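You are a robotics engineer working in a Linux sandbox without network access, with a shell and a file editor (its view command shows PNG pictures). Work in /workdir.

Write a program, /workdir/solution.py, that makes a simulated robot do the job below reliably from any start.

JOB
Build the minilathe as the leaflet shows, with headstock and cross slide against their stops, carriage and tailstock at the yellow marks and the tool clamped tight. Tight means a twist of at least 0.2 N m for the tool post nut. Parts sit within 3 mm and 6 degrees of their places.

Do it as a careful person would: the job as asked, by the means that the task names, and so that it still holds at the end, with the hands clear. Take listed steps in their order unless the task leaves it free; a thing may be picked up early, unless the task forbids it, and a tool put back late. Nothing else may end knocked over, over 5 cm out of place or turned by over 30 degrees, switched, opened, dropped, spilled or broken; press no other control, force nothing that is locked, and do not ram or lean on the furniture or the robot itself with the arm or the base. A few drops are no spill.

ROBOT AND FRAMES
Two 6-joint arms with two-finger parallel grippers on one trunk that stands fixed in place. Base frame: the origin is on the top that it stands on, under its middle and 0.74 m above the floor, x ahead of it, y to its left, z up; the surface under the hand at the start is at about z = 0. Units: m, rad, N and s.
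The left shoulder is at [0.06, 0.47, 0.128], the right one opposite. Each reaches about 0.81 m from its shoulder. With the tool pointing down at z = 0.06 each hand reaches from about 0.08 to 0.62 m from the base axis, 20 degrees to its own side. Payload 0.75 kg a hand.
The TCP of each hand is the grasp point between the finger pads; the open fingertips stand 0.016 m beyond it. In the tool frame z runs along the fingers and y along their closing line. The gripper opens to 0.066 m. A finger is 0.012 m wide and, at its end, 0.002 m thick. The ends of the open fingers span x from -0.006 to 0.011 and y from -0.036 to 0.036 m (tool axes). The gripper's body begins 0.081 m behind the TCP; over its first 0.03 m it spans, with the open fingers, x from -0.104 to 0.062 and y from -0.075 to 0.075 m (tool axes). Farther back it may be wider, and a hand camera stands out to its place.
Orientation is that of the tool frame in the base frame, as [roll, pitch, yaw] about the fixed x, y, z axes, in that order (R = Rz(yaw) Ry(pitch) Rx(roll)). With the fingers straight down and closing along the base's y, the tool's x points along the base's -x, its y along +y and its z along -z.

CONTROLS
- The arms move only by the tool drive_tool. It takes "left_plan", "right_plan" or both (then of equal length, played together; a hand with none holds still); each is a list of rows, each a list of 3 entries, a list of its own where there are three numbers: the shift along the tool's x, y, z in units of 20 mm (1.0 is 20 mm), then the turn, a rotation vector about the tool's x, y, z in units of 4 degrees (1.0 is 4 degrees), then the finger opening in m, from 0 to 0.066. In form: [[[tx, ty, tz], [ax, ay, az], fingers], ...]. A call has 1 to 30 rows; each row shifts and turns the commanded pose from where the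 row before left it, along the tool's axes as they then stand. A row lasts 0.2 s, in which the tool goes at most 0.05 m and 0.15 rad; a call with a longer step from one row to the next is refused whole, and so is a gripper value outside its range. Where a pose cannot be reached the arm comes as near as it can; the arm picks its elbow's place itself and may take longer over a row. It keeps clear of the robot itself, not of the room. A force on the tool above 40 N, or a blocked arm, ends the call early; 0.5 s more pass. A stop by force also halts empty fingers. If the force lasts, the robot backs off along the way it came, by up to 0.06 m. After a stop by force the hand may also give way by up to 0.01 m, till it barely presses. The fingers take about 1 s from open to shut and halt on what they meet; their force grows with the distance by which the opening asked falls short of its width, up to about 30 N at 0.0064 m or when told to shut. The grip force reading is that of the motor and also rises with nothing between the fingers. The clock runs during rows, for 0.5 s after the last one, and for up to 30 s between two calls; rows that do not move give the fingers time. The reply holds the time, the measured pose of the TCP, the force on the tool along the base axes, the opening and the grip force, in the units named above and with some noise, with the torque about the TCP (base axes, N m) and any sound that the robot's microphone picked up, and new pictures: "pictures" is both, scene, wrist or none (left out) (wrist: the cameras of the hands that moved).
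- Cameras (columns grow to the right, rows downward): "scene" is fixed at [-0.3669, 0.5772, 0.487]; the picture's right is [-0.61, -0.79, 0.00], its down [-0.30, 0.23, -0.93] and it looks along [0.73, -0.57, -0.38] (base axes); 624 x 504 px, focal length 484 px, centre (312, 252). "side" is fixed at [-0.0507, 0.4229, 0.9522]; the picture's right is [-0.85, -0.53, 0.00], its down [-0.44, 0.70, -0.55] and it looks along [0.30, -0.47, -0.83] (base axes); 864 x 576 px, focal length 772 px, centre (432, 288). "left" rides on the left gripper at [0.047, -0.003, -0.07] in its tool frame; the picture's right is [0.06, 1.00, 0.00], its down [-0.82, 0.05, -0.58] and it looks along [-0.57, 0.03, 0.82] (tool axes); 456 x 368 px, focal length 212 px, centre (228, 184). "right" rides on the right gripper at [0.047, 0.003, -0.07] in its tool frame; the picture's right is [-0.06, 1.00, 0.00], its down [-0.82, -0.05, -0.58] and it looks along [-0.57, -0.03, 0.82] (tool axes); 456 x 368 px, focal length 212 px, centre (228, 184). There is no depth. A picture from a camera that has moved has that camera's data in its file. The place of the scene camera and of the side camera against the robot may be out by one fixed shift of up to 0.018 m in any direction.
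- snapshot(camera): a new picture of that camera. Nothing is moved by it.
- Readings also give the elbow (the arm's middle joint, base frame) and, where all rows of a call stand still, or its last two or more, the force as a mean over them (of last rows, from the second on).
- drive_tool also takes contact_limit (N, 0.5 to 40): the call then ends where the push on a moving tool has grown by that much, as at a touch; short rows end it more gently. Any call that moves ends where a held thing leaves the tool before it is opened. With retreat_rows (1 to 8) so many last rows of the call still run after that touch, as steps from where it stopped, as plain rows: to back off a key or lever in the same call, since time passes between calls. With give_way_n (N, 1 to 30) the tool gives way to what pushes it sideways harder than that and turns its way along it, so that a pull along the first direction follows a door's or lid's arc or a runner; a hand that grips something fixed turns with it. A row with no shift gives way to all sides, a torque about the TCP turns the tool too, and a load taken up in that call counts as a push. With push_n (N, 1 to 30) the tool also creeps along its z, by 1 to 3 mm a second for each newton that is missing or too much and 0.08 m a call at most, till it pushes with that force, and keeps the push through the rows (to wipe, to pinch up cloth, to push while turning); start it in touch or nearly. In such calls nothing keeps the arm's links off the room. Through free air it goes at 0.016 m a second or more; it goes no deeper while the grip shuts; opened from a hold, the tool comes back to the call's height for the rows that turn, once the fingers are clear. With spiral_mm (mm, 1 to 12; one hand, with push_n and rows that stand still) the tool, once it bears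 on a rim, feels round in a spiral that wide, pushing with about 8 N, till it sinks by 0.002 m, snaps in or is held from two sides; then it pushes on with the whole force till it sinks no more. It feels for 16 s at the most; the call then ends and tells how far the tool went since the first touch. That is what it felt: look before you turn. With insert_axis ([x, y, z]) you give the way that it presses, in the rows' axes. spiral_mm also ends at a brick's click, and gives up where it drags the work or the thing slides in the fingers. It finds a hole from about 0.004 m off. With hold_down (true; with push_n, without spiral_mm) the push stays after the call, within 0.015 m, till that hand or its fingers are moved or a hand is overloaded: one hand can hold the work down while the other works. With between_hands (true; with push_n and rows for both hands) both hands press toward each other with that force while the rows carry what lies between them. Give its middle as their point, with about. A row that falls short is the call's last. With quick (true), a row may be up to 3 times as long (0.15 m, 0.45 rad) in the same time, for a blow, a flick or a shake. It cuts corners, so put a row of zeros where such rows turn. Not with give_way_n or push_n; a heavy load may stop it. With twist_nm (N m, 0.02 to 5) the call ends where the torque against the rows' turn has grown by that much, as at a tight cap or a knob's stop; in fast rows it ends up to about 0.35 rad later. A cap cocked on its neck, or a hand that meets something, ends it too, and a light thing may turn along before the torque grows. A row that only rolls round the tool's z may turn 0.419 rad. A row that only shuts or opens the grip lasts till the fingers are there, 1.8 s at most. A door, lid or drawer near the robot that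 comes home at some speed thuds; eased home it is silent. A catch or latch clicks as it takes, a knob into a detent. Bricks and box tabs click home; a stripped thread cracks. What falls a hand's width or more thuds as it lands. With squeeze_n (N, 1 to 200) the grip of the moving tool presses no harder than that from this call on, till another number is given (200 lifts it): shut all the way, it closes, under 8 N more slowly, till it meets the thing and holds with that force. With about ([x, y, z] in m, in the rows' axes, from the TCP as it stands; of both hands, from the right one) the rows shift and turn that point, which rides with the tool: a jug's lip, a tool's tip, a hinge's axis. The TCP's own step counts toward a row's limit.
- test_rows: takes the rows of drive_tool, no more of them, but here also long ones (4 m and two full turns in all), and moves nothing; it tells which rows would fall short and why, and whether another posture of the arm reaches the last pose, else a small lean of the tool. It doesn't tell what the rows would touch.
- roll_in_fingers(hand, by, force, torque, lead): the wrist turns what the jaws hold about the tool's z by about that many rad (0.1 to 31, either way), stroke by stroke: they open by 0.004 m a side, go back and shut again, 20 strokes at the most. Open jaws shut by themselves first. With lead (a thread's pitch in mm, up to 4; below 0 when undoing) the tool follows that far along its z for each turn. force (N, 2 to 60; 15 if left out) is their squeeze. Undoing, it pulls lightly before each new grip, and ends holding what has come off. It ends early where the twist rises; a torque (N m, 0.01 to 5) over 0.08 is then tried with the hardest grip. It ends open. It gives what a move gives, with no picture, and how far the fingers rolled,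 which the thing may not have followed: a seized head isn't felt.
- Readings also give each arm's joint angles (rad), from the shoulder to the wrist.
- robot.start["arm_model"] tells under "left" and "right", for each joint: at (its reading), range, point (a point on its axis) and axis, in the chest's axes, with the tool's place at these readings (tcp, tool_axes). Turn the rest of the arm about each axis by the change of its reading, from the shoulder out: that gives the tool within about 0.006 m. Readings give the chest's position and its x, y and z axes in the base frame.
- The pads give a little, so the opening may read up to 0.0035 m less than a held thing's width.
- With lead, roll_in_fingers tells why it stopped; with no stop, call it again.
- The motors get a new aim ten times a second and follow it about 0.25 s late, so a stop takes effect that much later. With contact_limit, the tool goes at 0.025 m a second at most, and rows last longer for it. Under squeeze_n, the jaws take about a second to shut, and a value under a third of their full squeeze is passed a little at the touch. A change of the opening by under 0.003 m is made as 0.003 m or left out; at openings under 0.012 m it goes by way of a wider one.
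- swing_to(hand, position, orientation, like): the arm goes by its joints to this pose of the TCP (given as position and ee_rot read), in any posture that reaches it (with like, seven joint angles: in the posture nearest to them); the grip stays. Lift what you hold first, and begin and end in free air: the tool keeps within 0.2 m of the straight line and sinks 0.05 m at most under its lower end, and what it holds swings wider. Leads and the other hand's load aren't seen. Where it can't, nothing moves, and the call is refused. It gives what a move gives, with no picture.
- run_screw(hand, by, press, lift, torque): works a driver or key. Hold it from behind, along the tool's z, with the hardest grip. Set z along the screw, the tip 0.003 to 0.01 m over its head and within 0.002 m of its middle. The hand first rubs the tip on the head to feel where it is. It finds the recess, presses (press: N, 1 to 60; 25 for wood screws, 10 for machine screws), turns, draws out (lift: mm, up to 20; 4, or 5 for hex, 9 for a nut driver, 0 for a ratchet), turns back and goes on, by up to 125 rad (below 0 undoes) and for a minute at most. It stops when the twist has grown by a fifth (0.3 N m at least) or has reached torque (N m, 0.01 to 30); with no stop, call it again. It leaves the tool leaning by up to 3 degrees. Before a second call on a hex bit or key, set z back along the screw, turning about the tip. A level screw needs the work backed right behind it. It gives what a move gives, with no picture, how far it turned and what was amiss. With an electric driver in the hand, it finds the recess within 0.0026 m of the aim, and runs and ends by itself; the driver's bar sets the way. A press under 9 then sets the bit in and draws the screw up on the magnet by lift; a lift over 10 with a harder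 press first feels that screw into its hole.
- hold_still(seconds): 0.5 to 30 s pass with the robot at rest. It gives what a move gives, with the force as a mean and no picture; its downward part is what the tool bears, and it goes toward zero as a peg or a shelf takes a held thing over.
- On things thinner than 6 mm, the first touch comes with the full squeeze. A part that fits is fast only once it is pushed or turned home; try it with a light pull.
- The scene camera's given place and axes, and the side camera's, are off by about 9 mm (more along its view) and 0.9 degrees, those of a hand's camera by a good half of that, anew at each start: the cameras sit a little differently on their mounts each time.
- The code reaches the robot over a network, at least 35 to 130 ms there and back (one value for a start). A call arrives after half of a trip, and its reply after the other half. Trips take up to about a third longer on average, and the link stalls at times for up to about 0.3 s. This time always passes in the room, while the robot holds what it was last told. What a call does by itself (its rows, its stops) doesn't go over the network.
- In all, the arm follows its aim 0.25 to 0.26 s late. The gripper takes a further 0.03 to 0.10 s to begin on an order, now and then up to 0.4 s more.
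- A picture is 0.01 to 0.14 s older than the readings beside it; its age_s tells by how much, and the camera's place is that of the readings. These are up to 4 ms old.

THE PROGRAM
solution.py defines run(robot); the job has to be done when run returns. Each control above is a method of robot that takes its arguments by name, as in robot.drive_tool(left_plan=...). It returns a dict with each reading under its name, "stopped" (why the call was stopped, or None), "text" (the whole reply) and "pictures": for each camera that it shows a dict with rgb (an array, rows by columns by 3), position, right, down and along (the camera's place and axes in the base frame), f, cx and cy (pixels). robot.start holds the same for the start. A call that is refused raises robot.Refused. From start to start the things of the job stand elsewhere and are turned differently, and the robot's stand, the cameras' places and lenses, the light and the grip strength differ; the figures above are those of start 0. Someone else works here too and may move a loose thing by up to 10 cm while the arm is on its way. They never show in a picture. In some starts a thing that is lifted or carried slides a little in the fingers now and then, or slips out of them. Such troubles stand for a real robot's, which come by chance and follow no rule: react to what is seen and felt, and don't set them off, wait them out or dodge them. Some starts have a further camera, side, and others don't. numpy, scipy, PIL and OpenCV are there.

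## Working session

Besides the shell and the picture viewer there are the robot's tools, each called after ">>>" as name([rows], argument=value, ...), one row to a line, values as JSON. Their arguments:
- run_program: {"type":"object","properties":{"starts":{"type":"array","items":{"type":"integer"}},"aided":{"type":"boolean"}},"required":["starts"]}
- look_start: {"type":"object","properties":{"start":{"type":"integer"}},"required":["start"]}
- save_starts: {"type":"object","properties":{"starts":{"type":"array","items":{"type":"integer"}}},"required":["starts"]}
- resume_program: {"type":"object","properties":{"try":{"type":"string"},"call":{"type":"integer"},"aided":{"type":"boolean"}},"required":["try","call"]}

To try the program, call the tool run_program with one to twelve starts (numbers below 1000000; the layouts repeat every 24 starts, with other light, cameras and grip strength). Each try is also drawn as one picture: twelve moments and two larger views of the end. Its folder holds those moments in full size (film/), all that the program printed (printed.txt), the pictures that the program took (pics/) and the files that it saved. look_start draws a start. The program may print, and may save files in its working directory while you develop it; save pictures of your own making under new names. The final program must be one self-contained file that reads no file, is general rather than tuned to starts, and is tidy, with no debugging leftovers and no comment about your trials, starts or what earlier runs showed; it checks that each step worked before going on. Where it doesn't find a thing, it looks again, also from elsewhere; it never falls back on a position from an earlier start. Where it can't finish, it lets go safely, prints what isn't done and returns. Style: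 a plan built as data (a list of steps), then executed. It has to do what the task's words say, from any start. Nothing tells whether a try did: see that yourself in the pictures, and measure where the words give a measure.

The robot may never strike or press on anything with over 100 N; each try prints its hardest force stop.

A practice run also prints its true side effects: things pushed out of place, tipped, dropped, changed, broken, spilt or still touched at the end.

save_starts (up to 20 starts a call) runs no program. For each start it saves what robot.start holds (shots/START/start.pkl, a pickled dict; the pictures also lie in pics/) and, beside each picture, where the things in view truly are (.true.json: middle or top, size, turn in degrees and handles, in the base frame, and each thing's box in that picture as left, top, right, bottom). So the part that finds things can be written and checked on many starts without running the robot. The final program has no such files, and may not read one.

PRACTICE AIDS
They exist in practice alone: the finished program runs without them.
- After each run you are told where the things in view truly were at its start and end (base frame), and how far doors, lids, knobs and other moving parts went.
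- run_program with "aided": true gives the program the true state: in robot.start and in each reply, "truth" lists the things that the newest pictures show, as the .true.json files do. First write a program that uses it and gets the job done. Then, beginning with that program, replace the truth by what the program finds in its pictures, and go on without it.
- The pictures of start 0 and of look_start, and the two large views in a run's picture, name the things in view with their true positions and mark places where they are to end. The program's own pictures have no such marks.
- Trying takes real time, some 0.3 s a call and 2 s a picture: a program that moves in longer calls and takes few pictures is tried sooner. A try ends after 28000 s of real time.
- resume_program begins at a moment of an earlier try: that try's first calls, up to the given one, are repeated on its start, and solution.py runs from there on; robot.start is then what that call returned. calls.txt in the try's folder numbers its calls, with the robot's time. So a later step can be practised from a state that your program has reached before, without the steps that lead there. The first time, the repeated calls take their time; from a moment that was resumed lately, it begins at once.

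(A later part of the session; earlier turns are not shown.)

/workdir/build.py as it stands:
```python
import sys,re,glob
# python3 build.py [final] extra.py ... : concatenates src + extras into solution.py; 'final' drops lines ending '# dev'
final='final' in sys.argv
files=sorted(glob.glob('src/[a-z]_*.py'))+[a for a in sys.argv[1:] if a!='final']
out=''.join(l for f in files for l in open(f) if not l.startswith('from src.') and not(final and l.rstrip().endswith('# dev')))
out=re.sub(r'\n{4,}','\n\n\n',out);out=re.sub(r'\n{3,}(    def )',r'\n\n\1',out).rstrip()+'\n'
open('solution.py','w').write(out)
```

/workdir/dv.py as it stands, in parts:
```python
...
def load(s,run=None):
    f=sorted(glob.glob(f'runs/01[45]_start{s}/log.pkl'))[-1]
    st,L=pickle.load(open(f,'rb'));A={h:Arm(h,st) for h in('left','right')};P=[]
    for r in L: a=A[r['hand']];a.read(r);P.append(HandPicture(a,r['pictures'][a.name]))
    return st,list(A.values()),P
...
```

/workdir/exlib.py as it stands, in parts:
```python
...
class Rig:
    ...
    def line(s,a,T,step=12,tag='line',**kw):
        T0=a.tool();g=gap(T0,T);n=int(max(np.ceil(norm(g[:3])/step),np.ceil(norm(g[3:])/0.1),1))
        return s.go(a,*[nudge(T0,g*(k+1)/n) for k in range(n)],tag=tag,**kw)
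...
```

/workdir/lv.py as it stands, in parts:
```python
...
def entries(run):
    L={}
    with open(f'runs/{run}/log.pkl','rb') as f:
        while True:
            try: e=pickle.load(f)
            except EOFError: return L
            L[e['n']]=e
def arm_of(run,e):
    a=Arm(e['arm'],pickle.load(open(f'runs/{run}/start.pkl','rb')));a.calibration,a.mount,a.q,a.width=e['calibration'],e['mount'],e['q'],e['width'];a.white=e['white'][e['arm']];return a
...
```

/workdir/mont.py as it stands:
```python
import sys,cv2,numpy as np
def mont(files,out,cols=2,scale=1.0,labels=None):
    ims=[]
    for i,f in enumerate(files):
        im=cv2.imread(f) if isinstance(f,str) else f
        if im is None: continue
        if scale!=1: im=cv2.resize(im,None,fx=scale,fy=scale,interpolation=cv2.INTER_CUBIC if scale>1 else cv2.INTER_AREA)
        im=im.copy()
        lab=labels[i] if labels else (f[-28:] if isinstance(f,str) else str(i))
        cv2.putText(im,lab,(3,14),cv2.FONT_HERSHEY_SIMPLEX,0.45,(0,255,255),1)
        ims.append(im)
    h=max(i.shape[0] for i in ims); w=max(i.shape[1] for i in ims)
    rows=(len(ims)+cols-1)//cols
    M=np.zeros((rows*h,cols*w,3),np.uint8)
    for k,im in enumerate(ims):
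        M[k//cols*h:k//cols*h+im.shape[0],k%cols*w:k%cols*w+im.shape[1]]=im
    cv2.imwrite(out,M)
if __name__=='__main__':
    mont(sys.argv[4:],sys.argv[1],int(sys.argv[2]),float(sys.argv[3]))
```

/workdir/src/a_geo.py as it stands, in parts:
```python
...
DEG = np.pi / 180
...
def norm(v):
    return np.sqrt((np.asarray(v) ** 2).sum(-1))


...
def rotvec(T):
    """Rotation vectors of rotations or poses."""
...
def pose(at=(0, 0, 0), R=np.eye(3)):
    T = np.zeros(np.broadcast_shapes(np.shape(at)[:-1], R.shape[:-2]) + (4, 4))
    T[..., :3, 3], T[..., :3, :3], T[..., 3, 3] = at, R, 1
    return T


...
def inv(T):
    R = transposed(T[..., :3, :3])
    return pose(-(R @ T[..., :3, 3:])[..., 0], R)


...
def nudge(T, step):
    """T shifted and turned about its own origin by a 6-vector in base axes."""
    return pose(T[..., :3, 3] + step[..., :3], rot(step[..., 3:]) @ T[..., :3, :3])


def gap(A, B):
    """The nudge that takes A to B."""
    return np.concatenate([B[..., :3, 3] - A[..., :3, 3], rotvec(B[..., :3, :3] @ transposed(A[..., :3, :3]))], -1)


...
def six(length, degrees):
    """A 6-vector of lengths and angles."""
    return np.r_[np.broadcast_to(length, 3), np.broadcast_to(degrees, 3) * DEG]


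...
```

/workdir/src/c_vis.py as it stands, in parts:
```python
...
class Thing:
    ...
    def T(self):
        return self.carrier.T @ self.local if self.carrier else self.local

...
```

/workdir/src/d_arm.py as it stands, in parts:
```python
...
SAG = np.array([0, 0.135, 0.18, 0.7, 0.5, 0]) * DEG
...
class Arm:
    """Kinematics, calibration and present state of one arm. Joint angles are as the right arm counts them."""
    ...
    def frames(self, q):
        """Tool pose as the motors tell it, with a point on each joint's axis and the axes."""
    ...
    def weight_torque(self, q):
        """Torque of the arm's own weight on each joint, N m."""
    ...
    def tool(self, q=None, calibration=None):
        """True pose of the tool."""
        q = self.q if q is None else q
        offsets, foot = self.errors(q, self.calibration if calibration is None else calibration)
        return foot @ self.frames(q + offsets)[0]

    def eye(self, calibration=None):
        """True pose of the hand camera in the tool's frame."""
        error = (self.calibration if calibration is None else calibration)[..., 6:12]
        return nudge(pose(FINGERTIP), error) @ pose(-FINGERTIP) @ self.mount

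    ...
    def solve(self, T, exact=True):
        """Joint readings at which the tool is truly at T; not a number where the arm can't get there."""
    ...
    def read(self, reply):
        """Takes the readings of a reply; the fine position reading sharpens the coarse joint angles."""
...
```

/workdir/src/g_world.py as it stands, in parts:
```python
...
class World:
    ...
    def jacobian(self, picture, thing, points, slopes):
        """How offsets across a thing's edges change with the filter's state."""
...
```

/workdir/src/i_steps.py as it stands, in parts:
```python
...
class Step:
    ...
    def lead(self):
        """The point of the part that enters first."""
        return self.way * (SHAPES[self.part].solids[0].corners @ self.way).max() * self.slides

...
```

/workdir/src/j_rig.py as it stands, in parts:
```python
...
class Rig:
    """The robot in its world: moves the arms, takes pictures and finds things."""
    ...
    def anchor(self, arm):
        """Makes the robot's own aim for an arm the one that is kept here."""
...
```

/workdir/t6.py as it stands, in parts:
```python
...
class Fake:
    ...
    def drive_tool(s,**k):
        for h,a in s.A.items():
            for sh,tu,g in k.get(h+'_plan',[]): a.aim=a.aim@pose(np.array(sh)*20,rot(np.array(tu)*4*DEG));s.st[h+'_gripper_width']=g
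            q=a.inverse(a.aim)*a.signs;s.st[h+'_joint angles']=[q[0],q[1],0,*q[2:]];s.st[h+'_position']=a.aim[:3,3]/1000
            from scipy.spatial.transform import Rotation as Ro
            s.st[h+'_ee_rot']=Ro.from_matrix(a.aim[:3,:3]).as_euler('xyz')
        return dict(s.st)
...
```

```bash
cd /workdir && cat > t33.py <<'EOF'
from lv import *
import sys
D=[]
for run in sys.argv[1:]:
    L=entries(run);A={}
    for n in range(1,len(L)):
        e=L[n];p=L[n-1]
        if e['arm']!=p['arm'] or e['learn']==0 or e['call']!=p['call']+1: continue
        a=A.setdefault(e['arm'],arm_of(run,e))
        held=[t[0] for t in e['things'] if t[2] in('left','right')]
        D.append((e['aim']-e['q'],e['q']-p['q'],e['goal']-p['q'],a.weight_torque(e['q']),bool(held),e['arm']=='left',e['learn'],run))
off,mv,want,tau=(np.array([d[i] for d in D]) for i in range(4));off,mv,want=off/DEG,mv/DEG,want/DEG
held,left,learn=(np.array([d[i] for d in D]) for i in (4,5,6))
im=np.full((2*400,3*450,3),255,np.uint8)
for j in range(6):
    x0,y0=j%3*450,j//3*400;x=tau[:,j] if j in(1,2,3,4) else np.sign(mv[:,j])*np.log1p(np.abs(mv[:,j]*5))
    lo,hi=x.min(),x.max();ylo,yhi=off[:,j].min(),off[:,j].max()
    for g in np.arange(-3,3,.25):
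        if ylo<g<yhi:
            y=int(y0+390-380*(g-ylo)/(yhi-ylo));cv2.line(im,(x0,y),(x0+445,y),(225,225,225));cv2.putText(im,f'{g}',(x0,y),0,.35,(0,0,0))
    cv2.putText(im,f'j{j+1} x {lo:.2f}..{hi:.2f}',(x0+200,y0+12),0,.45,(0,0,0))
    for k in range(len(x)):
        col=(0,0,255) if mv[k,j]>0.12 else (255,0,0) if mv[k,j]<-0.12 else (0,170,0)
        c=(int(x0+35+400*(x[k]-lo)/(hi-lo)),int(y0+390-380*(off[k,j]-ylo)/(yhi-ylo)))
        cv2.drawMarker(im,c,col,cv2.MARKER_TILTED_CROSS if held[k] else cv2.MARKER_SQUARE if learn[k]<.5 else cv2.MARKER_DIAMOND,6)
cv2.imwrite('v/a.png',im);print(len(D))
EOF
python3 t33.py 016_start0 016_start2
```

```text
215
```

View /workdir/v/a.png

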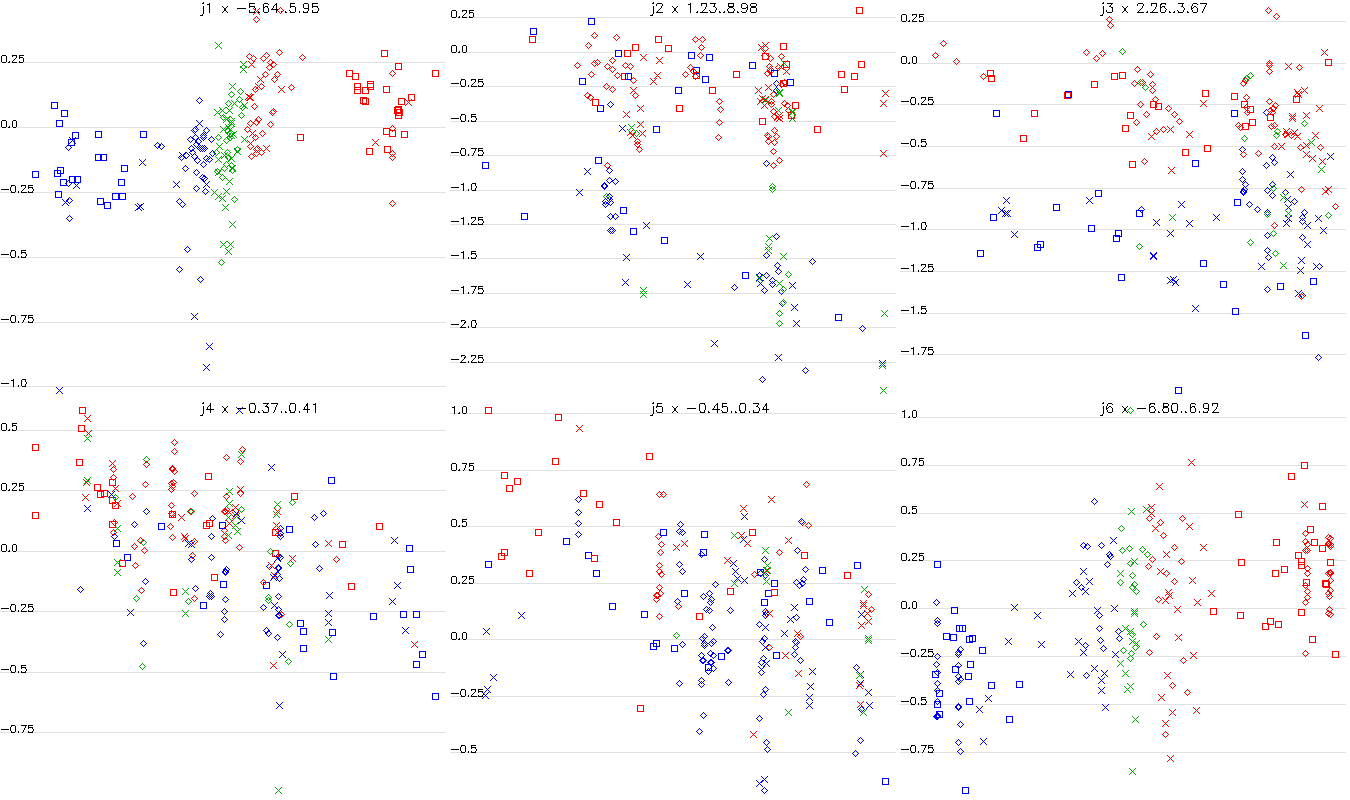

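```bash
cd /workdir && cat > exp11.py <<'EOF'

def run(robot):
    rig=Rig(robot);out=[];R=np.random.default_rng(1)
    arm=rig.arms[1];rig.anchor(arm)
    def send(aims,tag):
        rows,al=arm.rows(np.array(aims))
        for f in range(0,len(rows),30): r=robot.drive_tool(left_plan=rows[f:f+30])
        arm.read(r);arm.aim=al[-1]
        out.append(dict(tag=tag,aims=np.array(al),q=arm.q,raw=r['left_joint angles'],stop=r['stopped'],t=r['time']))
    for name,q0 in (('A',[-40,25,55,15,70,20]),('B',[-30,-15,115,15,60,20])):
        q0=np.array(q0)*DEG
        send([q0,q0],name+'go')
        for j,amp in ((1,.4),(1,1.5),(2,1),(4,1),(5,1)):
            for k in (1,2,3,2,1,0,-1,0):
                a=q0+np.eye(6)[j]*amp*k/3*DEG; send([a,a],f'{name}j{j}')
        for mode in ('plain','dither','long'):
            for k in range(36 if mode=='plain' else 18):
                a=q0+R.normal(size=6)*np.array([.4,.9,.6,.5,.5,.5])*DEG
                d=np.eye(6)[5]*2*DEG
                send({'plain':[a,a],'dither':[a+d,a-d,a],'long':[a]*6}[mode],name+mode)
    pickle.dump((out,{k:v for k,v in robot.start.items() if k!='pictures'}),open('steps.pkl','wb'))
EOF
python3 build.py exp11.py
```

```text
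(no output)
```

>>> run_program(starts=[3])

```text
start 3: the program ran to its end; ended at 267 s after 227 calls; force stops 0; side effects: none; picture: runs/017_start3/film.png
truly, at the start (base frame, m): lathe bed middle [0.332, -0.154, 0.026], turned -90.0 degrees; headstock middle [0.465, -0.46, 0.038], turned 3.0 degrees; spindle gear middle [0.254, 0.21, 0.033], turned -89.0 degrees; motor unit middle [0.444, 0.128, 0.028], turned 38.0 degrees; gear guard middle [0.367, 0.213, 0.078], turned -89.0 degrees; lathe chuck middle [0.297, 0.149, 0.035], turned -92.0 degrees; carriage middle [0.333, -0.48, 0.029], turned 2.0 degrees; cross slide middle [0.193, 0.043, 0.038], turned 2.0 degrees; tool post middle [0.445, 0.011, 0.006], turned 139.0 degrees; turning tool middle [0.474, -0.175, 0.023], turned -93.0 degrees; clamp ring middle [0.233, -0.063, 0.004], turned -4.0 degrees; tailstock middle [0.54, -0.572, 0.03], turned 173.0 degrees; tail centre middle [0.355, -0.568, 0.028], turned 106.0 degrees; end stop middle [0.417, -0.638, 0.013], turned -74.0 degrees; handwheel middle [0.22, 0.15, 0.029], turned -89.0 degrees; handwheel middle [0.259, -0.561, 0.029], turned -80.0 degrees
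truly, at the end (base frame, m): lathe bed middle [0.332, -0.154, 0.026], turned -90.0 degrees; headstock middle [0.465, -0.46, 0.038], turned 3.0 degrees; spindle gear middle [0.254, 0.21, 0.033], turned -89.0 degrees; motor unit middle [0.444, 0.128, 0.028], turned 38.0 degrees; gear guard middle [0.367, 0.213, 0.078], turned -89.0 degrees; lathe chuck middle [0.297, 0.149, 0.035], turned -92.0 degrees; carriage middle [0.333, -0.48, 0.029], turned 2.0 degrees; cross slide middle [0.193, 0.043, 0.038], turned 2.0 degrees; tool post middle [0.445, 0.011, 0.006], turned 139.0 degrees; turning tool middle [0.474, -0.175, 0.023], turned -93.0 degrees; clamp ring middle [0.233, -0.063, 0.004], turned -4.0 degrees; tailstock middle [0.54, -0.572, 0.03], turned 173.0 degrees; tail centre middle [0.355, -0.568, 0.028], turned 106.0 degrees; end stop middle [0.417, -0.638, 0.013], turned -74.0 degrees; handwheel middle [0.22, 0.15, 0.029], turned -89.0 degrees; handwheel middle [0.259, -0.561, 0.029], turned -80.0 degrees
```

```bash
cd /workdir && cat > t34.py <<'EOF'
from lv import *
out,st=pickle.load(open('runs/017_start3/steps.pkl','rb'))
q0=np.array([-40,25,55,15,70,20])*DEG
for o in out[:41]:
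    print(o['tag'],(o['aims'][-1]-q0)/DEG,(o['q']-q0)/DEG)
a=Arm('left',st)
for tag in ('Aplain','Adither','Along','Bplain','Bdither','Blong'):
    I=[i for i,o in enumerate(out) if o['tag']==tag]
    off=np.array([out[i]['aims'][-1]-out[i]['q'] for i in I])/DEG;mv=np.array([out[i]['q']-out[i-1]['q'] for i in I])/DEG
    print(tag,' '.join(f"j{j+1}+{off[mv[:,j]>.15,j].mean():.2f}({off[mv[:,j]>.15,j].std():.2f}) -{off[mv[:,j]<-.15,j].mean():.2f}({off[mv[:,j]<-.15,j].std():.2f})" for j in range(6)))
EOF
python3 t34.py
```

```text
Ago [0. 0. 0. 0. 0. 0.] [-0.18  0.62  0.22 -0.21  0.63  0.12]
Aj1 [0.   0.13 0.   0.   0.   0.  ] [-0.16  0.65  0.18 -0.21  0.22  0.09]
Aj1 [0.   0.27 0.   0.   0.   0.  ] [-0.17  0.69  0.28 -0.21 -0.1   0.12]
Aj1 [0.  0.4 0.  0.  0.  0. ] [-0.13  0.69  0.69 -0.12 -0.31  0.09]
Aj1 [0.   0.27 0.   0.   0.   0.  ] [-0.12  0.79  0.68 -0.12 -0.    0.1 ]
Aj1 [0.   0.13 0.   0.   0.   0.  ] [-0.12  0.79  0.41 -0.13  0.31  0.11]
Aj1 [0. 0. 0. 0. 0. 0.] [-0.1   0.8   0.23 -0.13  0.52  0.1 ]
Aj1 [ 0.   -0.13  0.    0.    0.    0.  ] [-0.11  0.82  0.08 -0.11  0.7   0.08]
Aj1 [0. 0. 0. 0. 0. 0.] [-0.1   0.85 -0.01 -0.11  0.71  0.09]
Aj1 [0.  0.5 0.  0.  0.  0. ] [-0.09  0.83  0.49 -0.11 -0.1   0.09]
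Aj1 [0. 1. 0. 0. 0. 0.] [-0.1   1.3   0.54  0.01 -0.1   0.11]
Aj1 [0.  1.5 0.  0.  0.  0. ] [-0.07  1.88  0.74 -0.1   0.12  0.29]
Aj1 [0. 1. 0. 0. 0. 0.] [-0.09  1.96  0.65 -0.02 -0.24  0.08]
Aj1 [0.  0.5 0.  0.  0.  0. ] [-0.09  1.95  0.57 -0.01  0.36  0.08]
Aj1 [0. 0. 0. 0. 0. 0.] [-0.1   1.94  0.54 -0.01  0.04  0.1 ]
Aj1 [ 0.  -0.5  0.   0.   0.   0. ] [-0.11  1.6   0.43 -0.01  0.31  0.2 ]
Aj1 [0. 0. 0. 0. 0. 0.] [-0.1   1.57  0.42 -0.02  0.21  0.19]
Aj2 [0.   0.   0.33 0.   0.   0.  ] [-0.07  1.55  0.71 -0.02 -0.07  0.19]
Aj2 [0.   0.   0.67 0.   0.   0.  ] [-0.09  1.5   0.94 -0.    0.13  0.21]
Aj2 [0. 0. 1. 0. 0. 0.] [-0.09  1.54  1.38  0.   -0.19  0.2 ]
Aj2 [0.   0.   0.67 0.   0.   0.  ] [-0.1   1.52  1.4   0.01 -0.08  0.22]
Aj2 [0.   0.   0.33 0.   0.   0.  ] [-0.06  1.47  1.21 -0.07  0.21 -0.  ]
Aj2 [0. 0. 0. 0. 0. 0.] [-0.07  1.46  1.12 -0.1   0.13 -0.01]
Aj2 [ 0.    0.   -0.33  0.    0.    0.  ] [-0.06  1.44  0.36 -0.07  0.18 -0.01]
Aj2 [0. 0. 0. 0. 0. 0.] [-0.07  1.45  0.46 -0.08 -0.13 -0.02]
Aj4 [0.   0.   0.   0.   0.33 0.  ] [-0.07  1.4   0.53 -0.08  0.33  0.1 ]
Aj4 [0.   0.   0.   0.   0.67 0.  ] [-0.07  1.41  0.51 -0.08  0.4   0.1 ]
Aj4 [0. 0. 0. 0. 1. 0.] [-0.07  1.36  0.58  0.02  0.9  -0.13]
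Aj4 [0.   0.   0.   0.   0.67 0.  ] [-0.07  1.36  0.55  0.02  0.92 -0.13]
Aj4 [0.   0.   0.   0.   0.33 0.  ] [-0.07  1.4  -0.15 -0.01  0.79 -0.03]
Aj4 [0. 0. 0. 0. 0. 0.] [-0.09  1.36  0.01 -0.    0.22 -0.04]
Aj4 [ 0.    0.    0.    0.   -0.33  0.  ] [-0.09  1.35  0.02 -0.01  0.23 -0.04]
Aj4 [0. 0. 0. 0. 0. 0.] [-0.09  1.32  0.12  0.01  0.12 -0.13]
Aj5 [0.   0.   0.   0.   0.   0.33] [-0.06  1.31  0.14 -0.28  0.15  0.62]
Aj5 [0.   0.   0.   0.   0.   0.67] [-0.07  1.32  0.3  -0.1  -0.03  0.61]
Aj5 [0. 0. 0. 0. 0. 1.] [-0.1   1.29  0.42 -0.02 -0.07  0.6 ]
Aj5 [0.   0.   0.   0.   0.   0.67] [-0.09  1.29  0.43 -0.02 -0.07  0.6 ]
Aj5 [0.   0.   0.   0.   0.   0.33] [-0.09  1.25  0.48  0.01 -0.11  0.59]
Aj5 [0. 0. 0. 0. 0. 0.] [-0.09  1.24  0.52 -0.01 -0.07  0.2 ]
Aj5 [ 0.    0.    0.    0.    0.   -0.33] [-0.1   1.23  0.49  0.01  0.01 -0.14]
Aj5 [0. 0. 0. 0. 0. 0.] [-0.08  1.23  0.49  0.01  0.01 -0.13]
Aplain j1+0.19(0.10) --0.05(0.07) j2+-0.36(0.14) --1.87(0.03) j3+-0.29(0.25) --0.62(0.25) j4+0.20(0.16) --0.09(0.16) j5+-0.13(0.25) --0.11(0.17) j6+0.04(0.14) --0.21(0.16)
Adither j1+0.19(0.06) --0.09(0.06) j2+-0.48(0.11) --1.91(0.00) j3+-0.33(0.12) --0.65(0.21) j4+0.12(0.10) -0.09(0.13) j5+-0.16(0.12) --0.18(0.13) j6+0.13(0.20) -0.17(0.23)
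Along j1+0.16(0.05) --0.04(0.09) j2+-0.33(0.01) --2.12(0.06) j3+-0.48(0.19) --0.82(0.22) j4+0.16(0.18) --0.15(0.11) j5+0.04(0.17) --0.17(0.11) j6+0.02(0.12) --0.18(0.19)
Bplain j1+0.13(0.13) --0.01(0.09) j2+-0.18(0.11) --1.14(0.08) j3+-0.07(0.21) --0.82(0.07) j4+0.16(0.18) --0.02(0.14) j5+0.00(0.16) --0.26(0.17) j6+-0.00(0.21) --0.15(0.23)
Bdither j1+0.10(0.07) --0.05(0.09) j2+-0.27(0.08) --1.07(0.09) j3+-0.15(0.09) --0.81(0.11) j4+0.12(0.11) -0.10(0.08) j5+-0.01(0.06) --0.06(0.11) j6+0.13(0.18) -0.20(0.18)
Blong j1+0.07(0.08) --0.10(0.04) j2+-0.15(0.07) --1.14(0.08) j3+-0.15(0.09) --0.88(0.09) j4+0.13(0.14) -0.03(0.17) j5+0.08(0.15) --0.06(0.16) j6+-0.04(0.21) -0.09(0.16)
```

```bash
cd /workdir && cat > t35.py <<'EOF'
from lv import *
out,st=pickle.load(open('runs/017_start3/steps.pkl','rb'))
a=Arm('left',st)
aim=np.array([o['aims'][-1] for o in out]);q=np.array([o['q'] for o in out]);T=a.frames(aim)[0]
B=np.array([o['tag'][0]=='B' for o in out]);dith=np.array(['dither' in o['tag'] for o in out])
def score(Tq,use):
    c=a.solve(Tq);off=(c-q)[1:]/DEG;mv=np.diff(q,axis=0)/DEG;r=[]
    for j in range(6):
        res=[]
        for b in (0,1):
            for s in (-1,1):
                m=(B[1:]==b)&(mv[:,j]*s>.15)&(np.abs(mv[:,j])<4)&use[1:]
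                if m.sum()>1: res+=list(off[m,j]-off[m,j].mean())
        r.append(np.std(res))
    return np.array(r)
R=Rotation.from_matrix(T[:,:3,:3])
for use in (~dith,dith):
  print('none',score(T,use))
  for g in (.002,.005,.01,.02):
    rd=lambda x:np.round(x/g)*g
    print(g,'rpy',score(pose(T[:,:3,3],Rotation.from_euler('xyz',rd(R.as_euler('xyz'))).as_matrix()),use),'quat',score(pose(T[:,:3,3],Rotation.from_quat(rd(R.as_quat())).as_matrix()),use),'rv',score(pose(T[:,:3,3],Rotation.from_rotvec(rd(R.as_rotvec())).as_matrix()),use))
EOF
python3 t35.py
```

```text
none [0.09 0.1  0.24 0.16 0.2  0.21]
0.002 rpy [0.1  0.1  0.24 0.18 0.21 0.22] quat [0.1  0.12 0.27 0.19 0.24 0.24] rv [0.1  0.11 0.25 0.17 0.21 0.21]
0.005 rpy [0.11 0.11 0.25 0.2  0.24 0.23] quat [0.14 0.14 0.36 0.25 0.34 0.34] rv [0.1  0.11 0.29 0.17 0.26 0.21]
0.01 rpy [0.13 0.15 0.37 0.25 0.31 0.37] quat [0.21 0.23 0.54 0.48 0.55 0.59] rv [0.12 0.14 0.36 0.25 0.38 0.31]
0.02 rpy [0.23 0.22 0.5  0.55 0.52 0.62] quat [0.37 0.46 1.11 0.93 1.14 1.19] rv [0.17 0.25 0.52 0.4  0.53 0.44]
none [0.07 0.09 0.14 0.11 0.11 0.19]
0.002 rpy [0.08 0.1  0.14 0.13 0.12 0.2 ] quat [0.08 0.11 0.14 0.14 0.13 0.21] rv [0.07 0.09 0.13 0.12 0.12 0.19]
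0.005 rpy [0.07 0.11 0.16 0.17 0.2  0.2 ] quat [0.1  0.12 0.21 0.25 0.24 0.38] rv [0.07 0.11 0.15 0.12 0.16 0.2 ]
0.01 rpy [0.09 0.11 0.23 0.21 0.28 0.24] quat [0.19 0.24 0.46 0.36 0.51 0.46] rv [0.08 0.16 0.25 0.17 0.33 0.28]
0.02 rpy [0.22 0.21 0.46 0.45 0.44 0.75] quat [0.42 0.45 0.87 0.89 1.08 0.94] rv [0.15 0.23 0.52 0.39 0.55 0.46]
```

```bash
cd /workdir && cat > t36.py <<'EOF'
from lv import *
out,st=pickle.load(open('runs/017_start3/steps.pkl','rb'))
a=Arm('left',st)
aim=np.array([o['aims'][-1] for o in out]);q=np.array([o['q'] for o in out]);T=a.frames(aim)[0]
mv=np.r_[np.zeros((1,6)),np.diff(q,axis=0)];E=[]
for i in range(len(out)):
    J=a.jacobian(aim[i]);N=np.linalg.inv(J)[:,3:]   # joints per orientation error
    dev=q[i]-aim[i]-SAG*a.weight_torque(aim[i])+np.sign(mv[i])*np.array([.11,.7,.3,.08,.08,.09])*DEG
    w=1/np.array([.06,.1,.1,.08,.08,.08])*np.where(np.abs(mv[i])>.12*DEG,1,np.array([.5,.1,.3,.7,.7,.7]))
    e=np.linalg.lstsq(N*w[:,None],dev*w,rcond=None)[0];E.append((T[i,:3,:3].T@e/DEG,(dev-N@e)/DEG))
for i in list(range(154,184))+list(range(190,202)):
    d=gap(T[i-1],T[i]);print(out[i]['tag'],'dpos',T[i,:3,:3].T@d[:3],'drot',T[i,:3,:3].T@d[3:]/DEG,'e',E[i][0],round(norm(E[i][0]),2),'res',E[i][1])
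EOF
python3 t36.py | cut -c1-150
```

```text
Bplain dpos [2.41 2.31 1.18] drot [ 0.24  0.45 -0.77] e [-0.12  0.07  0.46] 0.48 res [-0.08  0.66  0.23 -0.07 -0.   -0.  ]
Bplain dpos [-4.49 -3.11 -9.05] drot [-0.29 -1.36  1.39] e [0.11 0.14 0.  ] 0.18 res [ 0.   -0.08 -0.07  0.    0.02 -0.  ]
Bplain dpos [3.28 2.53 9.13] drot [0.15 1.51 0.15] e [-0.04 -0.2   0.27] 0.34 res [-0.07  0.33  0.21 -0.13 -0.11  0.  ]
Bplain dpos [-1.74  0.23 -2.14] drot [-0.21 -1.11 -1.37] e [0.18 0.11 0.2 ] 0.29 res [-0.07  0.73 -0.43 -0.01 -0.02  0.  ]
Bplain dpos [ 4.26 -3.5  11.08] drot [0.61 3.02 1.29] e [-0.02  0.06  0.03] 0.07 res [-0.05  0.35  0.07 -0.04 -0.12 -0.  ]
Bplain dpos [-3.21  4.98 -6.47] drot [-0.54 -1.9  -1.24] e [-0.05 -0.02  0.18] 0.19 res [-0.04 -0.14 -0.37 -0.03  0.02  0.  ]
Bplain dpos [-0.65 -6.23 -1.54] drot [ 0.62 -0.43 -0.27] e [-0.12  0.2   0.11] 0.25 res [ 0.05 -0.09 -0.13  0.04  0.06  0.  ]
Bplain dpos [1.49 2.1  2.04] drot [-0.3   0.75  0.61] e [ 0.15 -0.26  0.1 ] 0.32 res [-0.01  1.07 -0.13 -0.01 -0.02  0.  ]
Bplain dpos [ 5.01 -3.68  1.47] drot [0.51 1.22 0.59] e [ 0.04 -0.11 -0.18] 0.22 res [ 0.06 -0.3  -0.35  0.04 -0.14  0.  ]
Bplain dpos [-8.28  4.28  1.67] drot [-0.24 -1.77 -0.63] e [0.07 0.37 0.19] 0.42 res [-0.06  0.33 -0.04 -0.01 -0.1   0.  ]
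Bplain dpos [ 3.9   0.68 -4.44] drot [-0.21  0.28 -1.23] e [ 0.08 -0.12  0.29] 0.32 res [-0.01 -0.06  0.06 -0.03  0.02 -0.  ]
Bplain dpos [-7.79  6.99 -5.51] drot [-1.79 -1.67  1.23] e [ 0.2  -0.05 -0.07] 0.22 res [-0.06 -0.11 -0.03 -0.05  0.01  0.  ]
Bplain dpos [ 1.96 -8.86  6.58] drot [1.65 1.59 1.1 ] e [-0.25 -0.09 -0.06] 0.27 res [-0.03 -0.99 -0.56 -0.05 -0.02  0.  ]
Bplain dpos [ 3.72 -5.28 -2.46] drot [ 0.56 -0.98 -0.67] e [0.06 0.3  0.12] 0.33 res [ 0.17 -0.02 -0.22  0.05 -0.16 -0.  ]
Bplain dpos [3.23 4.21 3.  ] drot [ 0.13  1.34 -0.31] e [-0.01 -0.17  0.12] 0.21 res [-0.09 -0.6   0.18 -0.1   0.06  0.  ]
Bplain dpos [ 0.04 -8.9   9.9 ] drot [0.86 1.11 1.83] e [ 0.08  0.14 -0.03] 0.16 res [ 0.04  0.3  -0.23  0.06 -0.18 -0.  ]
Bplain dpos [-13.55  14.57 -27.23] drot [-2.64 -4.84 -1.55] e [-0.1   0.15  0.08] 0.19 res [-0.1   0.05 -0.12 -0.08 -0.08  0.  ]
Bplain dpos [11.93  0.36  9.93] drot [-0.03  2.99  0.58] e [-0.23  0.02  0.31] 0.39 res [-0.13 -0.6  -0.36 -0.09 -0.16  0.  ]
Bplain dpos [-7.16 -1.14  7.69] drot [0.76 0.12 0.14] e [ 0.08 -0.    0.22] 0.23 res [ 0.02  0.4  -0.    0.01 -0.12  0.  ]
Bplain dpos [ 1.79  2.98 -8.02] drot [-0.96 -1.39 -1.17] e [ 0.06 -0.02 -0.08] 0.1 res [-0.13 -0.03 -0.71 -0.05 -0.02 -0.  ]
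Bplain dpos [ 3.86 -4.7  -0.46] drot [0.46 0.86 0.9 ] e [ 0.06 -0.15  0.06] 0.17 res [ 0.08  0.09 -0.58  0.05 -0.05 -0.  ]
Bplain dpos [-3.52  1.87  5.01] drot [0.4  0.62 0.11] e [-0.18 -0.03 -0.13] 0.23 res [-0.05  0.33  0.48 -0.03 -0.18 -0.  ]
Bplain dpos [ 0.01 -0.18  0.41] drot [-0.38 -0.18 -0.97] e [-0.05  0.01  0.34] 0.35 res [ 0.07  0.45 -0.39  0.02 -0.03 -0.  ]
Bplain dpos [ 3.27 -3.91 12.3 ] drot [ 1.22  1.78 -0.11] e [ 0.11  0.06 -0.14] 0.18 res [-0.11  0.14 -0.19 -0.02 -0.11  0.  ]
Bplain dpos [ -5.71   1.16 -19.52] drot [-0.94 -2.94  0.72] e [-0.13  0.14  0.19] 0.27 res [-0.07 -0.01  0.26 -0.13  0.   -0.  ]
Bplain dpos [-0.28  6.95  4.87] drot [-0.52  0.17 -1.94] e [0.16 0.05 0.08] 0.19 res [ 0.    0.54 -0.15  0.03 -0.06  0.  ]
Bplain dpos [-9.43 -1.45 -4.97] drot [ 0.31 -1.13  0.83] e [-0.09  0.09  0.03] 0.13 res [-0.01  0.44 -0.08 -0.   -0.34  0.  ]
Bplain dpos [ 8.74 -3.73  3.56] drot [-0.05  1.39  0.71] e [ 0.2  -0.01  0.08] 0.22 res [-0.1  -0.5  -0.27  0.   -0.11  0.  ]
Bplain dpos [ 7.31 -7.21 13.08] drot [1.44 2.09 1.85] e [ 0.15  0.29 -0.19] 0.37 res [-0.22  0.4  -0.3  -0.05 -0.26  0.  ]
Bplain dpos [ -6.53   7.96 -13.61] drot [-0.69 -1.65 -2.82] e [0.01 0.2  0.19] 0.28 res [-0.23  1.4  -0.09 -0.04 -0.05  0.  ]
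Bdither dpos [ 3.48 -2.28  1.71] drot [0.04 0.78 1.07] e [-0.05 -0.12 -0.15] 0.2 res [-0.12  0.65 -0.89 -0.04 -0.04  0.  ]
Bdither dpos [ -1.7    5.19 -12.65] drot [-0.77 -1.07 -1.37] e [ 0.01 -0.08 -0.14] 0.16 res [ 0.04 -0.14 -0.3   0.07 -0.07 -0.  ]
Bdither dpos [-0.67  0.56 -4.02] drot [-0.61 -1.85  0.92] e [ 0.02  0.06 -0.37] 0.37 res [-0.23 -0.03 -0.26 -0.06 -0.11 -0.  ]
Bdither dpos [ 6.31 -0.45 15.44] drot [0.7  2.6  0.19] e [-0.02  0.09 -0.08] 0.12 res [-0.    0.55 -0.11  0.01 -0.22  0.  ]
Bdither dpos [ -1.82  -1.56 -10.25] drot [-0.41 -0.91  0.72] e [-0.11  0.06 -0.07] 0.14 res [-0.06 -0.08  0.07 -0.06  0.02 -0.  ]
Bdither dpos [-6.06  0.58  6.5 ] drot [0.24 0.44 0.73] e [-0.12  0.03  0.12] 0.18 res [-0.06  0.43 -0.03 -0.1  -0.15  0.  ]
Bdither dpos [ 4.71 -1.64  5.12] drot [ 0.99  1.6  -2.61] e [ 0.1   0.07 -0.54] 0.56 res [-0.07  0.45 -0.11 -0.05 -0.19 -0.  ]
Bdither dpos [ 0.75 -2.13  0.66] drot [-0.5  -0.16  2.59] e [-0.   -0.02  0.03] 0.03 res [-0.05 -0.52 -0.36 -0.04 -0.02  0.  ]
Bdither dpos [ -8.32   7.17 -18.1 ] drot [-1.02 -3.28 -1.88] e [-0.01  0.01 -0.08] 0.08 res [-0.22 -0.04 -0.27 -0.03 -0.1   0.  ]
Bdither dpos [-0.18 -6.01 -1.5 ] drot [ 0.   -0.19  1.13] e [-0.08 -0.2  -0.25] 0.33 res [-0.06 -0.08 -0.25 -0.03 -0.08 -0.  ]
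Bdither dpos [ 4.23 -1.57 20.71] drot [1.17 4.21 1.23] e [-0.14  0.17  0.02] 0.22 res [-0.12  0.5   0.34 -0.03 -0.15  0.  ]
Bdither dpos [-1.59  5.37 -9.4 ] drot [-0.62 -2.19 -1.26] e [-0.05 -0.14  0.08] 0.17 res [-0.05  0.05 -0.41 -0.04 -0.04 -0.  ]
```

```bash
cd /workdir && cat > exp11.py <<'EOF'

def run(robot):
    rig=Rig(robot);out=[];R=np.random.default_rng(1)
    arm=rig.arms[1];rig.anchor(arm)
    def send(aims,tag,**kw):
        rows,al=arm.rows(np.array(aims))
        for f in range(0,len(rows),30): r=robot.drive_tool(left_plan=rows[f:f+30])
        before=arm.q;arm.read(r);arm.aim=al[-1]
        out.append(dict(tag=tag,aims=np.array(al),q=arm.q,before=before,stop=r['stopped'],t=r['time'],**kw))
    for name,q0 in (('A',[-50,38,55,15,74,20]),('B',[-30,-25,125,-30,50,20]),('C',[-30,10,95,50,55,-60])):
        q0=np.array(q0)*DEG
        send([q0,q0],name+'go');T0=arm.tool(q0)
        for mode in ('V1','V2','V3'):
            for k in range(26):
                goal=arm.solve(nudge(T0,R.normal(size=6)*six(1.3,.2)))
                ch=goal-arm.q;lead=np.sign(ch)*(np.abs(ch)>.02*DEG);tau=arm.weight_torque(goal)
                band=np.array([.11,.2+.07*abs(tau[1]),.3,.08,.08,.09])*DEG;sag=np.array([0,.3+.11*tau[1],.16*tau[2],.5*tau[3],.5*tau[4],0])*DEG
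                a=goal-sag+band*lead
                d=np.eye(6)[5]*DEG*(1 if (a-arm.aim)@arm.jacobian(a)[3:].T@arm.frames(a)[0][:3,2]>0 else -1)
                send({'V1':[a+d,a],'V2':[a+1.7*d,a],'V3':[a+1.7*d,a+.5*d,a-.3*d]}[mode],name+mode,goal=goal,lead=lead,d=d)
    pickle.dump((out,{k:v for k,v in robot.start.items() if k!='pictures'}),open('steps.pkl','wb'))
EOF
python3 build.py exp11.py
```

```text
(no output)
```

>>> run_program(starts=[3])

```text
start 3: the program ran to its end; ended at 261 s after 238 calls; force stops 0; side effects: none; picture: runs/018_start3/film.png
truly, at the start (base frame, m): lathe bed middle [0.332, -0.154, 0.026], turned -90.0 degrees; headstock middle [0.465, -0.46, 0.038], turned 3.0 degrees; spindle gear middle [0.254, 0.21, 0.033], turned -89.0 degrees; motor unit middle [0.444, 0.128, 0.028], turned 38.0 degrees; gear guard middle [0.367, 0.213, 0.078], turned -89.0 degrees; lathe chuck middle [0.297, 0.149, 0.035], turned -92.0 degrees; carriage middle [0.333, -0.48, 0.029], turned 2.0 degrees; cross slide middle [0.193, 0.043, 0.038], turned 2.0 degrees; tool post middle [0.445, 0.011, 0.006], turned 139.0 degrees; turning tool middle [0.474, -0.175, 0.023], turned -93.0 degrees; clamp ring middle [0.233, -0.063, 0.004], turned -4.0 degrees; tailstock middle [0.54, -0.572, 0.03], turned 173.0 degrees; tail centre middle [0.355, -0.568, 0.028], turned 106.0 degrees; end stop middle [0.417, -0.638, 0.013], turned -74.0 degrees; handwheel middle [0.22, 0.15, 0.029], turned -89.0 degrees; handwheel middle [0.259, -0.561, 0.029], turned -80.0 degrees
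truly, at the end (base frame, m): lathe bed middle [0.332, -0.154, 0.026], turned -90.0 degrees; headstock middle [0.465, -0.46, 0.038], turned 3.0 degrees; spindle gear middle [0.254, 0.21, 0.033], turned -89.0 degrees; motor unit middle [0.444, 0.128, 0.028], turned 38.0 degrees; gear guard middle [0.367, 0.213, 0.078], turned -89.0 degrees; lathe chuck middle [0.297, 0.149, 0.035], turned -92.0 degrees; carriage middle [0.333, -0.48, 0.029], turned 2.0 degrees; cross slide middle [0.193, 0.043, 0.038], turned 2.0 degrees; tool post middle [0.445, 0.011, 0.006], turned 139.0 degrees; turning tool middle [0.474, -0.175, 0.023], turned -93.0 degrees; clamp ring middle [0.233, -0.063, 0.004], turned -4.0 degrees; tailstock middle [0.54, -0.572, 0.03], turned 173.0 degrees; tail centre middle [0.355, -0.568, 0.028], turned 106.0 degrees; end stop middle [0.417, -0.638, 0.013], turned -74.0 degrees; handwheel middle [0.22, 0.15, 0.029], turned -89.0 degrees; handwheel middle [0.259, -0.561, 0.029], turned -80.0 degrees
```

```bash
cd /workdir && cat > t37.py <<'EOF'
from lv import *
out,st=pickle.load(open(sys.argv[1],'rb'))
a=Arm('left',st)
for tag in dict.fromkeys(o['tag'] for o in out if 'go' not in o['tag']):
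    O=[o for o in out if o['tag']==tag];err=np.array([o['q']-o['goal'] for o in O])/DEG;lead=np.array([o['lead'] for o in O])
    s=tag+f" tau{a.weight_torque(O[0]['q'])[1:5]}";res=err*0
    for j in range(6):
        A=np.c_[np.ones(len(O)),lead[:,j] if j<5 else [o['d'][5]/DEG for o in O]];c=np.linalg.lstsq(A,err[:,j],rcond=None)[0];res[:,j]=err[:,j]-A@c
        s+=f' |{c[0]:.2f} {c[1]:+.2f} s{res[:,j].std():.2f}'
    J=a.jacobian(O[0]['q'])[:3]
    print(s,'mm',(res*DEG@J.T).std(0))
for o in [o for o in out if o['tag']=='AV2'][:22]: print((o['goal']-o['before'])/DEG,(o['q']-o['goal'])/DEG)
EOF
python3 t37.py runs/018_start3/steps.pkl
```

```text
AV1 tau[ 8.53  3.69 -0.14  0.22] |-0.01 -0.04 s0.07 |0.06 -0.13 s0.14 |-0.15 -0.08 s0.23 |-0.05 -0.02 s0.12 |-0.00 -0.03 s0.17 |0.05 +0.24 s0.19 mm [0.5  0.52 1.03]
AV2 tau[ 8.5   3.68 -0.14  0.21] |-0.01 -0.06 s0.04 |0.10 -0.07 s0.13 |-0.28 -0.03 s0.24 |-0.00 -0.01 s0.09 |0.09 +0.03 s0.19 |0.11 +0.27 s0.17 mm [0.34 0.36 1.27]
AV3 tau[ 8.51  3.69 -0.14  0.22] |-0.01 -0.03 s0.05 |0.17 -0.03 s0.11 |-0.31 +0.04 s0.19 |-0.01 +0.01 s0.10 |0.10 +0.08 s0.17 |0.12 -0.04 s0.14 mm [0.45 0.6  0.87]
BV1 tau[2.32 3.83 0.27 0.34] |-0.11 -0.01 s0.13 |-0.06 -0.04 s0.09 |-0.12 -0.05 s0.14 |0.14 +0.05 s0.17 |-0.10 -0.06 s0.13 |-0.19 +0.14 s0.29 mm [0.53 0.46 0.57]
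BV2 tau[2.32 3.83 0.26 0.34] |-0.16 -0.03 s0.09 |-0.07 -0.02 s0.08 |-0.10 -0.04 s0.10 |0.18 +0.01 s0.14 |-0.15 +0.05 s0.09 |-0.24 +0.27 s0.24 mm [0.43 0.45 0.51]
BV3 tau[2.29 3.84 0.26 0.34] |-0.18 +0.00 s0.09 |-0.11 +0.03 s0.07 |-0.09 -0.02 s0.08 |0.18 +0.01 s0.15 |-0.14 +0.04 s0.09 |-0.22 -0.19 s0.25 mm [0.3  0.36 0.44]
CV1 tau[ 5.99  3.69 -0.44  0.13] |-0.10 -0.04 s0.09 |-0.00 -0.07 s0.06 |-0.15 -0.03 s0.15 |-0.15 -0.02 s0.13 |0.18 +0.02 s0.10 |0.12 +0.29 s0.20 mm [0.5  0.61 0.77]
CV2 tau[ 5.98  3.68 -0.44  0.13] |-0.11 -0.01 s0.06 |-0.00 -0.07 s0.08 |-0.16 -0.00 s0.11 |-0.10 +0.02 s0.10 |0.16 +0.03 s0.14 |0.09 +0.25 s0.19 mm [0.42 0.5  0.78]
CV3 tau[ 5.97  3.68 -0.45  0.12] |-0.13 -0.02 s0.06 |-0.03 -0.06 s0.06 |-0.08 -0.00 s0.11 |-0.08 +0.03 s0.12 |0.15 +0.05 s0.13 |-0.04 -0.10 s0.22 mm [0.31 0.49 0.66]
[-0.02 -0.51  1.01 -0.2  -0.14  0.59] [-0.03  0.25 -0.27  0.09  0.14  0.35]
[ 0.11  0.03 -0.98 -0.26  1.03 -0.02] [ 0.03  0.04 -0.19 -0.25 -0.07 -0.07]
[-0.14 -0.23  0.8   0.57 -0.64 -0.25] [-0.01  0.24 -0.39  0.11  0.15 -0.4 ]
[ 0.05 -0.78  1.43 -0.29 -0.7   0.06] [-0.09  0.18 -0.12 -0.   -0.13  0.06]
[ 0.14  0.95 -1.81  0.26  1.41  0.84] [-0.09  0.2  -0.44 -0.05  0.35  0.35]
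[-0.04 -0.86  1.83  0.13 -1.46 -1.31] [ 0.08  0.15 -0.05 -0.03 -0.18 -0.3 ]
[ 0.04  0.86 -2.2  -0.6   1.22  0.97] [-0.07 -0.25  0.32  0.12 -0.29  0.24]
[-0.11 -0.06 -0.12  0.71  0.73 -0.39] [ 0.02  0.03 -0.2  -0.05  0.05 -0.  ]
[-0.04 -0.58  1.94  0.07 -1.24 -0.21] [ 0.04  0.15 -0.15 -0.03 -0.03  0.32]
[ 0.2  -0.01 -0.38 -0.52  0.03  0.16] [-0.08 -0.01 -0.31  0.08  0.14  0.25]
[-0.05 -0.16  0.64  0.15 -0.09 -0.79] [ 0.05  0.14 -0.6   0.05  0.32 -0.23]
[-0.05 -0.32  1.05  0.06 -0.8   0.14] [ 0.05  0.3  -0.72 -0.04  0.35  0.6 ]
[-0.14 -0.24  0.32 -0.11  0.12 -0.02] [ 0.08  0.21 -0.29 -0.08  0.03  0.4 ]
[ 0.13 -0.03  0.44  0.19 -0.32 -0.45] [-0.11 -0.01 -0.27  0.   -0.01 -0.27]
[ 0.27  0.   -0.23 -0.75  0.44  0.49] [-0.1  -0.02 -0.82  0.05  0.39 -0.08]
[-0.22 -0.5   1.98  0.67 -0.87 -0.54] [ 0.09  0.43 -0.62 -0.16  0.44  0.37]
[-0.02  0.16 -0.65  0.09  0.03 -0.19] [ 0.    0.07 -0.33  0.06  0.2   0.57]
[-0.01 -0.14  0.87  0.2  -0.66 -0.49] [ 0.02  0.11 -0.3   0.05  0.04  0.29]
[ 0.    0.29 -0.77 -0.62  0.82 -0.02] [ 0.    0.33 -0.64 -0.02  0.28  0.51]
[-0.16 -0.63  1.86  0.77 -0.84 -0.91] [ 0.    0.12 -0.1   0.04 -0.15 -0.58]
[ 0.32  0.16 -0.62 -0.68  0.33  0.95] [-0.05  0.07 -0.1   0.11 -0.03  0.04]
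[-0.05 -0.6   0.85  0.01 -0.28 -0.19] [ 0.04  0.18 -0.16  0.01 -0.06 -0.21]
```

```bash
cd /workdir && cat > t38.py <<'EOF'
from lv import *
G=[]
for f in ('runs/017_start3/steps.pkl','runs/018_start3/steps.pkl'):
    out,st=pickle.load(open(f,'rb'));a=Arm('left',st)
    for i in range(1,len(out)): out[i]['before']=out[i-1]['q']
    for g in 'ABC':
        O=[o for o in out if o['tag'][0]==g and 'go' not in o['tag']]
        if not O: continue
        aim=np.array([o['aims'][-1] for o in O]);q=np.array([o['q'] for o in O]);mv=q-np.array([o['before'] for o in O]);T=a.frames(aim)[0]
        s=np.tanh(mv/(.1*DEG));s[:,5]=[-np.sign(o['d'][5]) if 'd' in o else (1 if 'dith' in o['tag'] else x) for o,x in zip(O,s[:,5])]
        dev=(q-aim+s*np.array([.11,.7,.3,.08,.08,.2])*DEG)/DEG;dev-=dev.mean(0)
        R=Rotation.from_matrix(T[:,:3,:3]);qu=R.as_quat();qu*=np.sign(qu@qu[0])[:,None]
        C={**{'rpy%d'%k:np.unwrap(R.as_euler('xyz')[:,k]) for k in range(3)},**{'q%d'%k:qu[:,k] for k in range(4)},**{'R%d%d'%(i,j):T[:,i,j] for i in range(3) for j in range(3)},**{'rv%d'%k:R.as_rotvec()[:,k] for k in range(3)},**{'j%d'%(k+1):aim[:,k] for k in range(6)},**{'p%d'%k:T[:,k,3]/300 for k in range(3)}}
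        G.append((dev,C))
fr=np.arange(40,400,2.);res=[]
for name in G[0][1]:
    for j in (2,3,4,5):
        P=sum(np.abs(np.exp(2j*np.pi*np.outer(fr,C[name]))@dev[:,j])**2/(dev[:,j]**2).sum() for dev,C in G)/len(G)
        res.append((P.max(),name,j+1,1/fr[P.argmax()]))
for r in sorted(res)[::-1][:14]: print(np.round(r[0],1),*r[1:3],round(r[3],5))
EOF
python3 t38.py
```

```text
2.9 j3 3 0.025
2.9 j5 4 0.00266
2.9 j2 6 0.00725
2.9 R21 4 0.00877
2.8 j5 6 0.01515
2.8 rpy2 6 0.01111
2.8 R00 4 0.00316
2.6 rv1 5 0.00325
2.6 R20 3 0.01852
2.5 p2 6 0.00325
2.5 R00 6 0.01351
2.5 j5 5 0.00862
2.5 rv0 6 0.0122
2.5 R01 6 0.00394
```

```bash
cd /workdir && cat > t39.py <<'EOF'
from lv import *
im=np.full((3*330,3*440,3),255,np.uint8)
for fi,f in enumerate(('runs/017_start3/steps.pkl','runs/018_start3/steps.pkl')):
    out,st=pickle.load(open(f,'rb'));a=Arm('left',st)
    for i in range(1,len(out)): out[i]['before']=out[i-1]['q']
    for g in 'ABC':
        O=[o for o in out if o['tag'][0]==g and 'go' not in o['tag']]
        if not O: continue
        aim=np.array([o['aims'][-1] for o in O]);q=np.array([o['q'] for o in O]);mv=q-np.array([o['before'] for o in O]);T=a.frames(aim)[0]
        s=np.tanh(mv/(.1*DEG));s[:,5]=[-np.sign(o['d'][5]) if 'd' in o else (1 if 'dith' in o['tag'] else x) for o,x in zip(O,s[:,5])]
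        dev=(q-aim+s*np.array([.11,.7,.3,.08,.08,.2])*DEG)/DEG;dev-=dev.mean(0)
        J=a.jacobian(aim[0]);N=np.linalg.inv(J)[:,3:]@T[0,:3,:3];w=1/np.array([.06,.5,.15,.08,.08,.1])
        e=np.linalg.lstsq(N*w[:,None],(dev*w).T,rcond=None)[0].T
        d=rotvec(inv(T[:-1])@T[1:])/DEG
        for k in range(3):
            x0,y0=k*440,'ABC'.index(g)*330
            for v in np.arange(-2,2.1,.5): cv2.line(im,(int(x0+220+v*100),y0),(int(x0+220+v*100),y0+320),(220,220,220) if v else (0,0,0))
            for v in (-.5,0,.5): cv2.line(im,(x0+10,int(y0+160-v*250)),(x0+430,int(y0+160-v*250)),(220,220,220))
            for x,y in zip(d[:,k]-e[:-1,k],e[1:,k]):
                if abs(x)<2.1: cv2.circle(im,(int(x0+220+x*100),int(y0+160-y*250)),3,(255,0,0) if fi else (0,0,255),-1)
cv2.imwrite('v/a.png',im)
EOF
python3 t39.py
```

```text
(no output)
```

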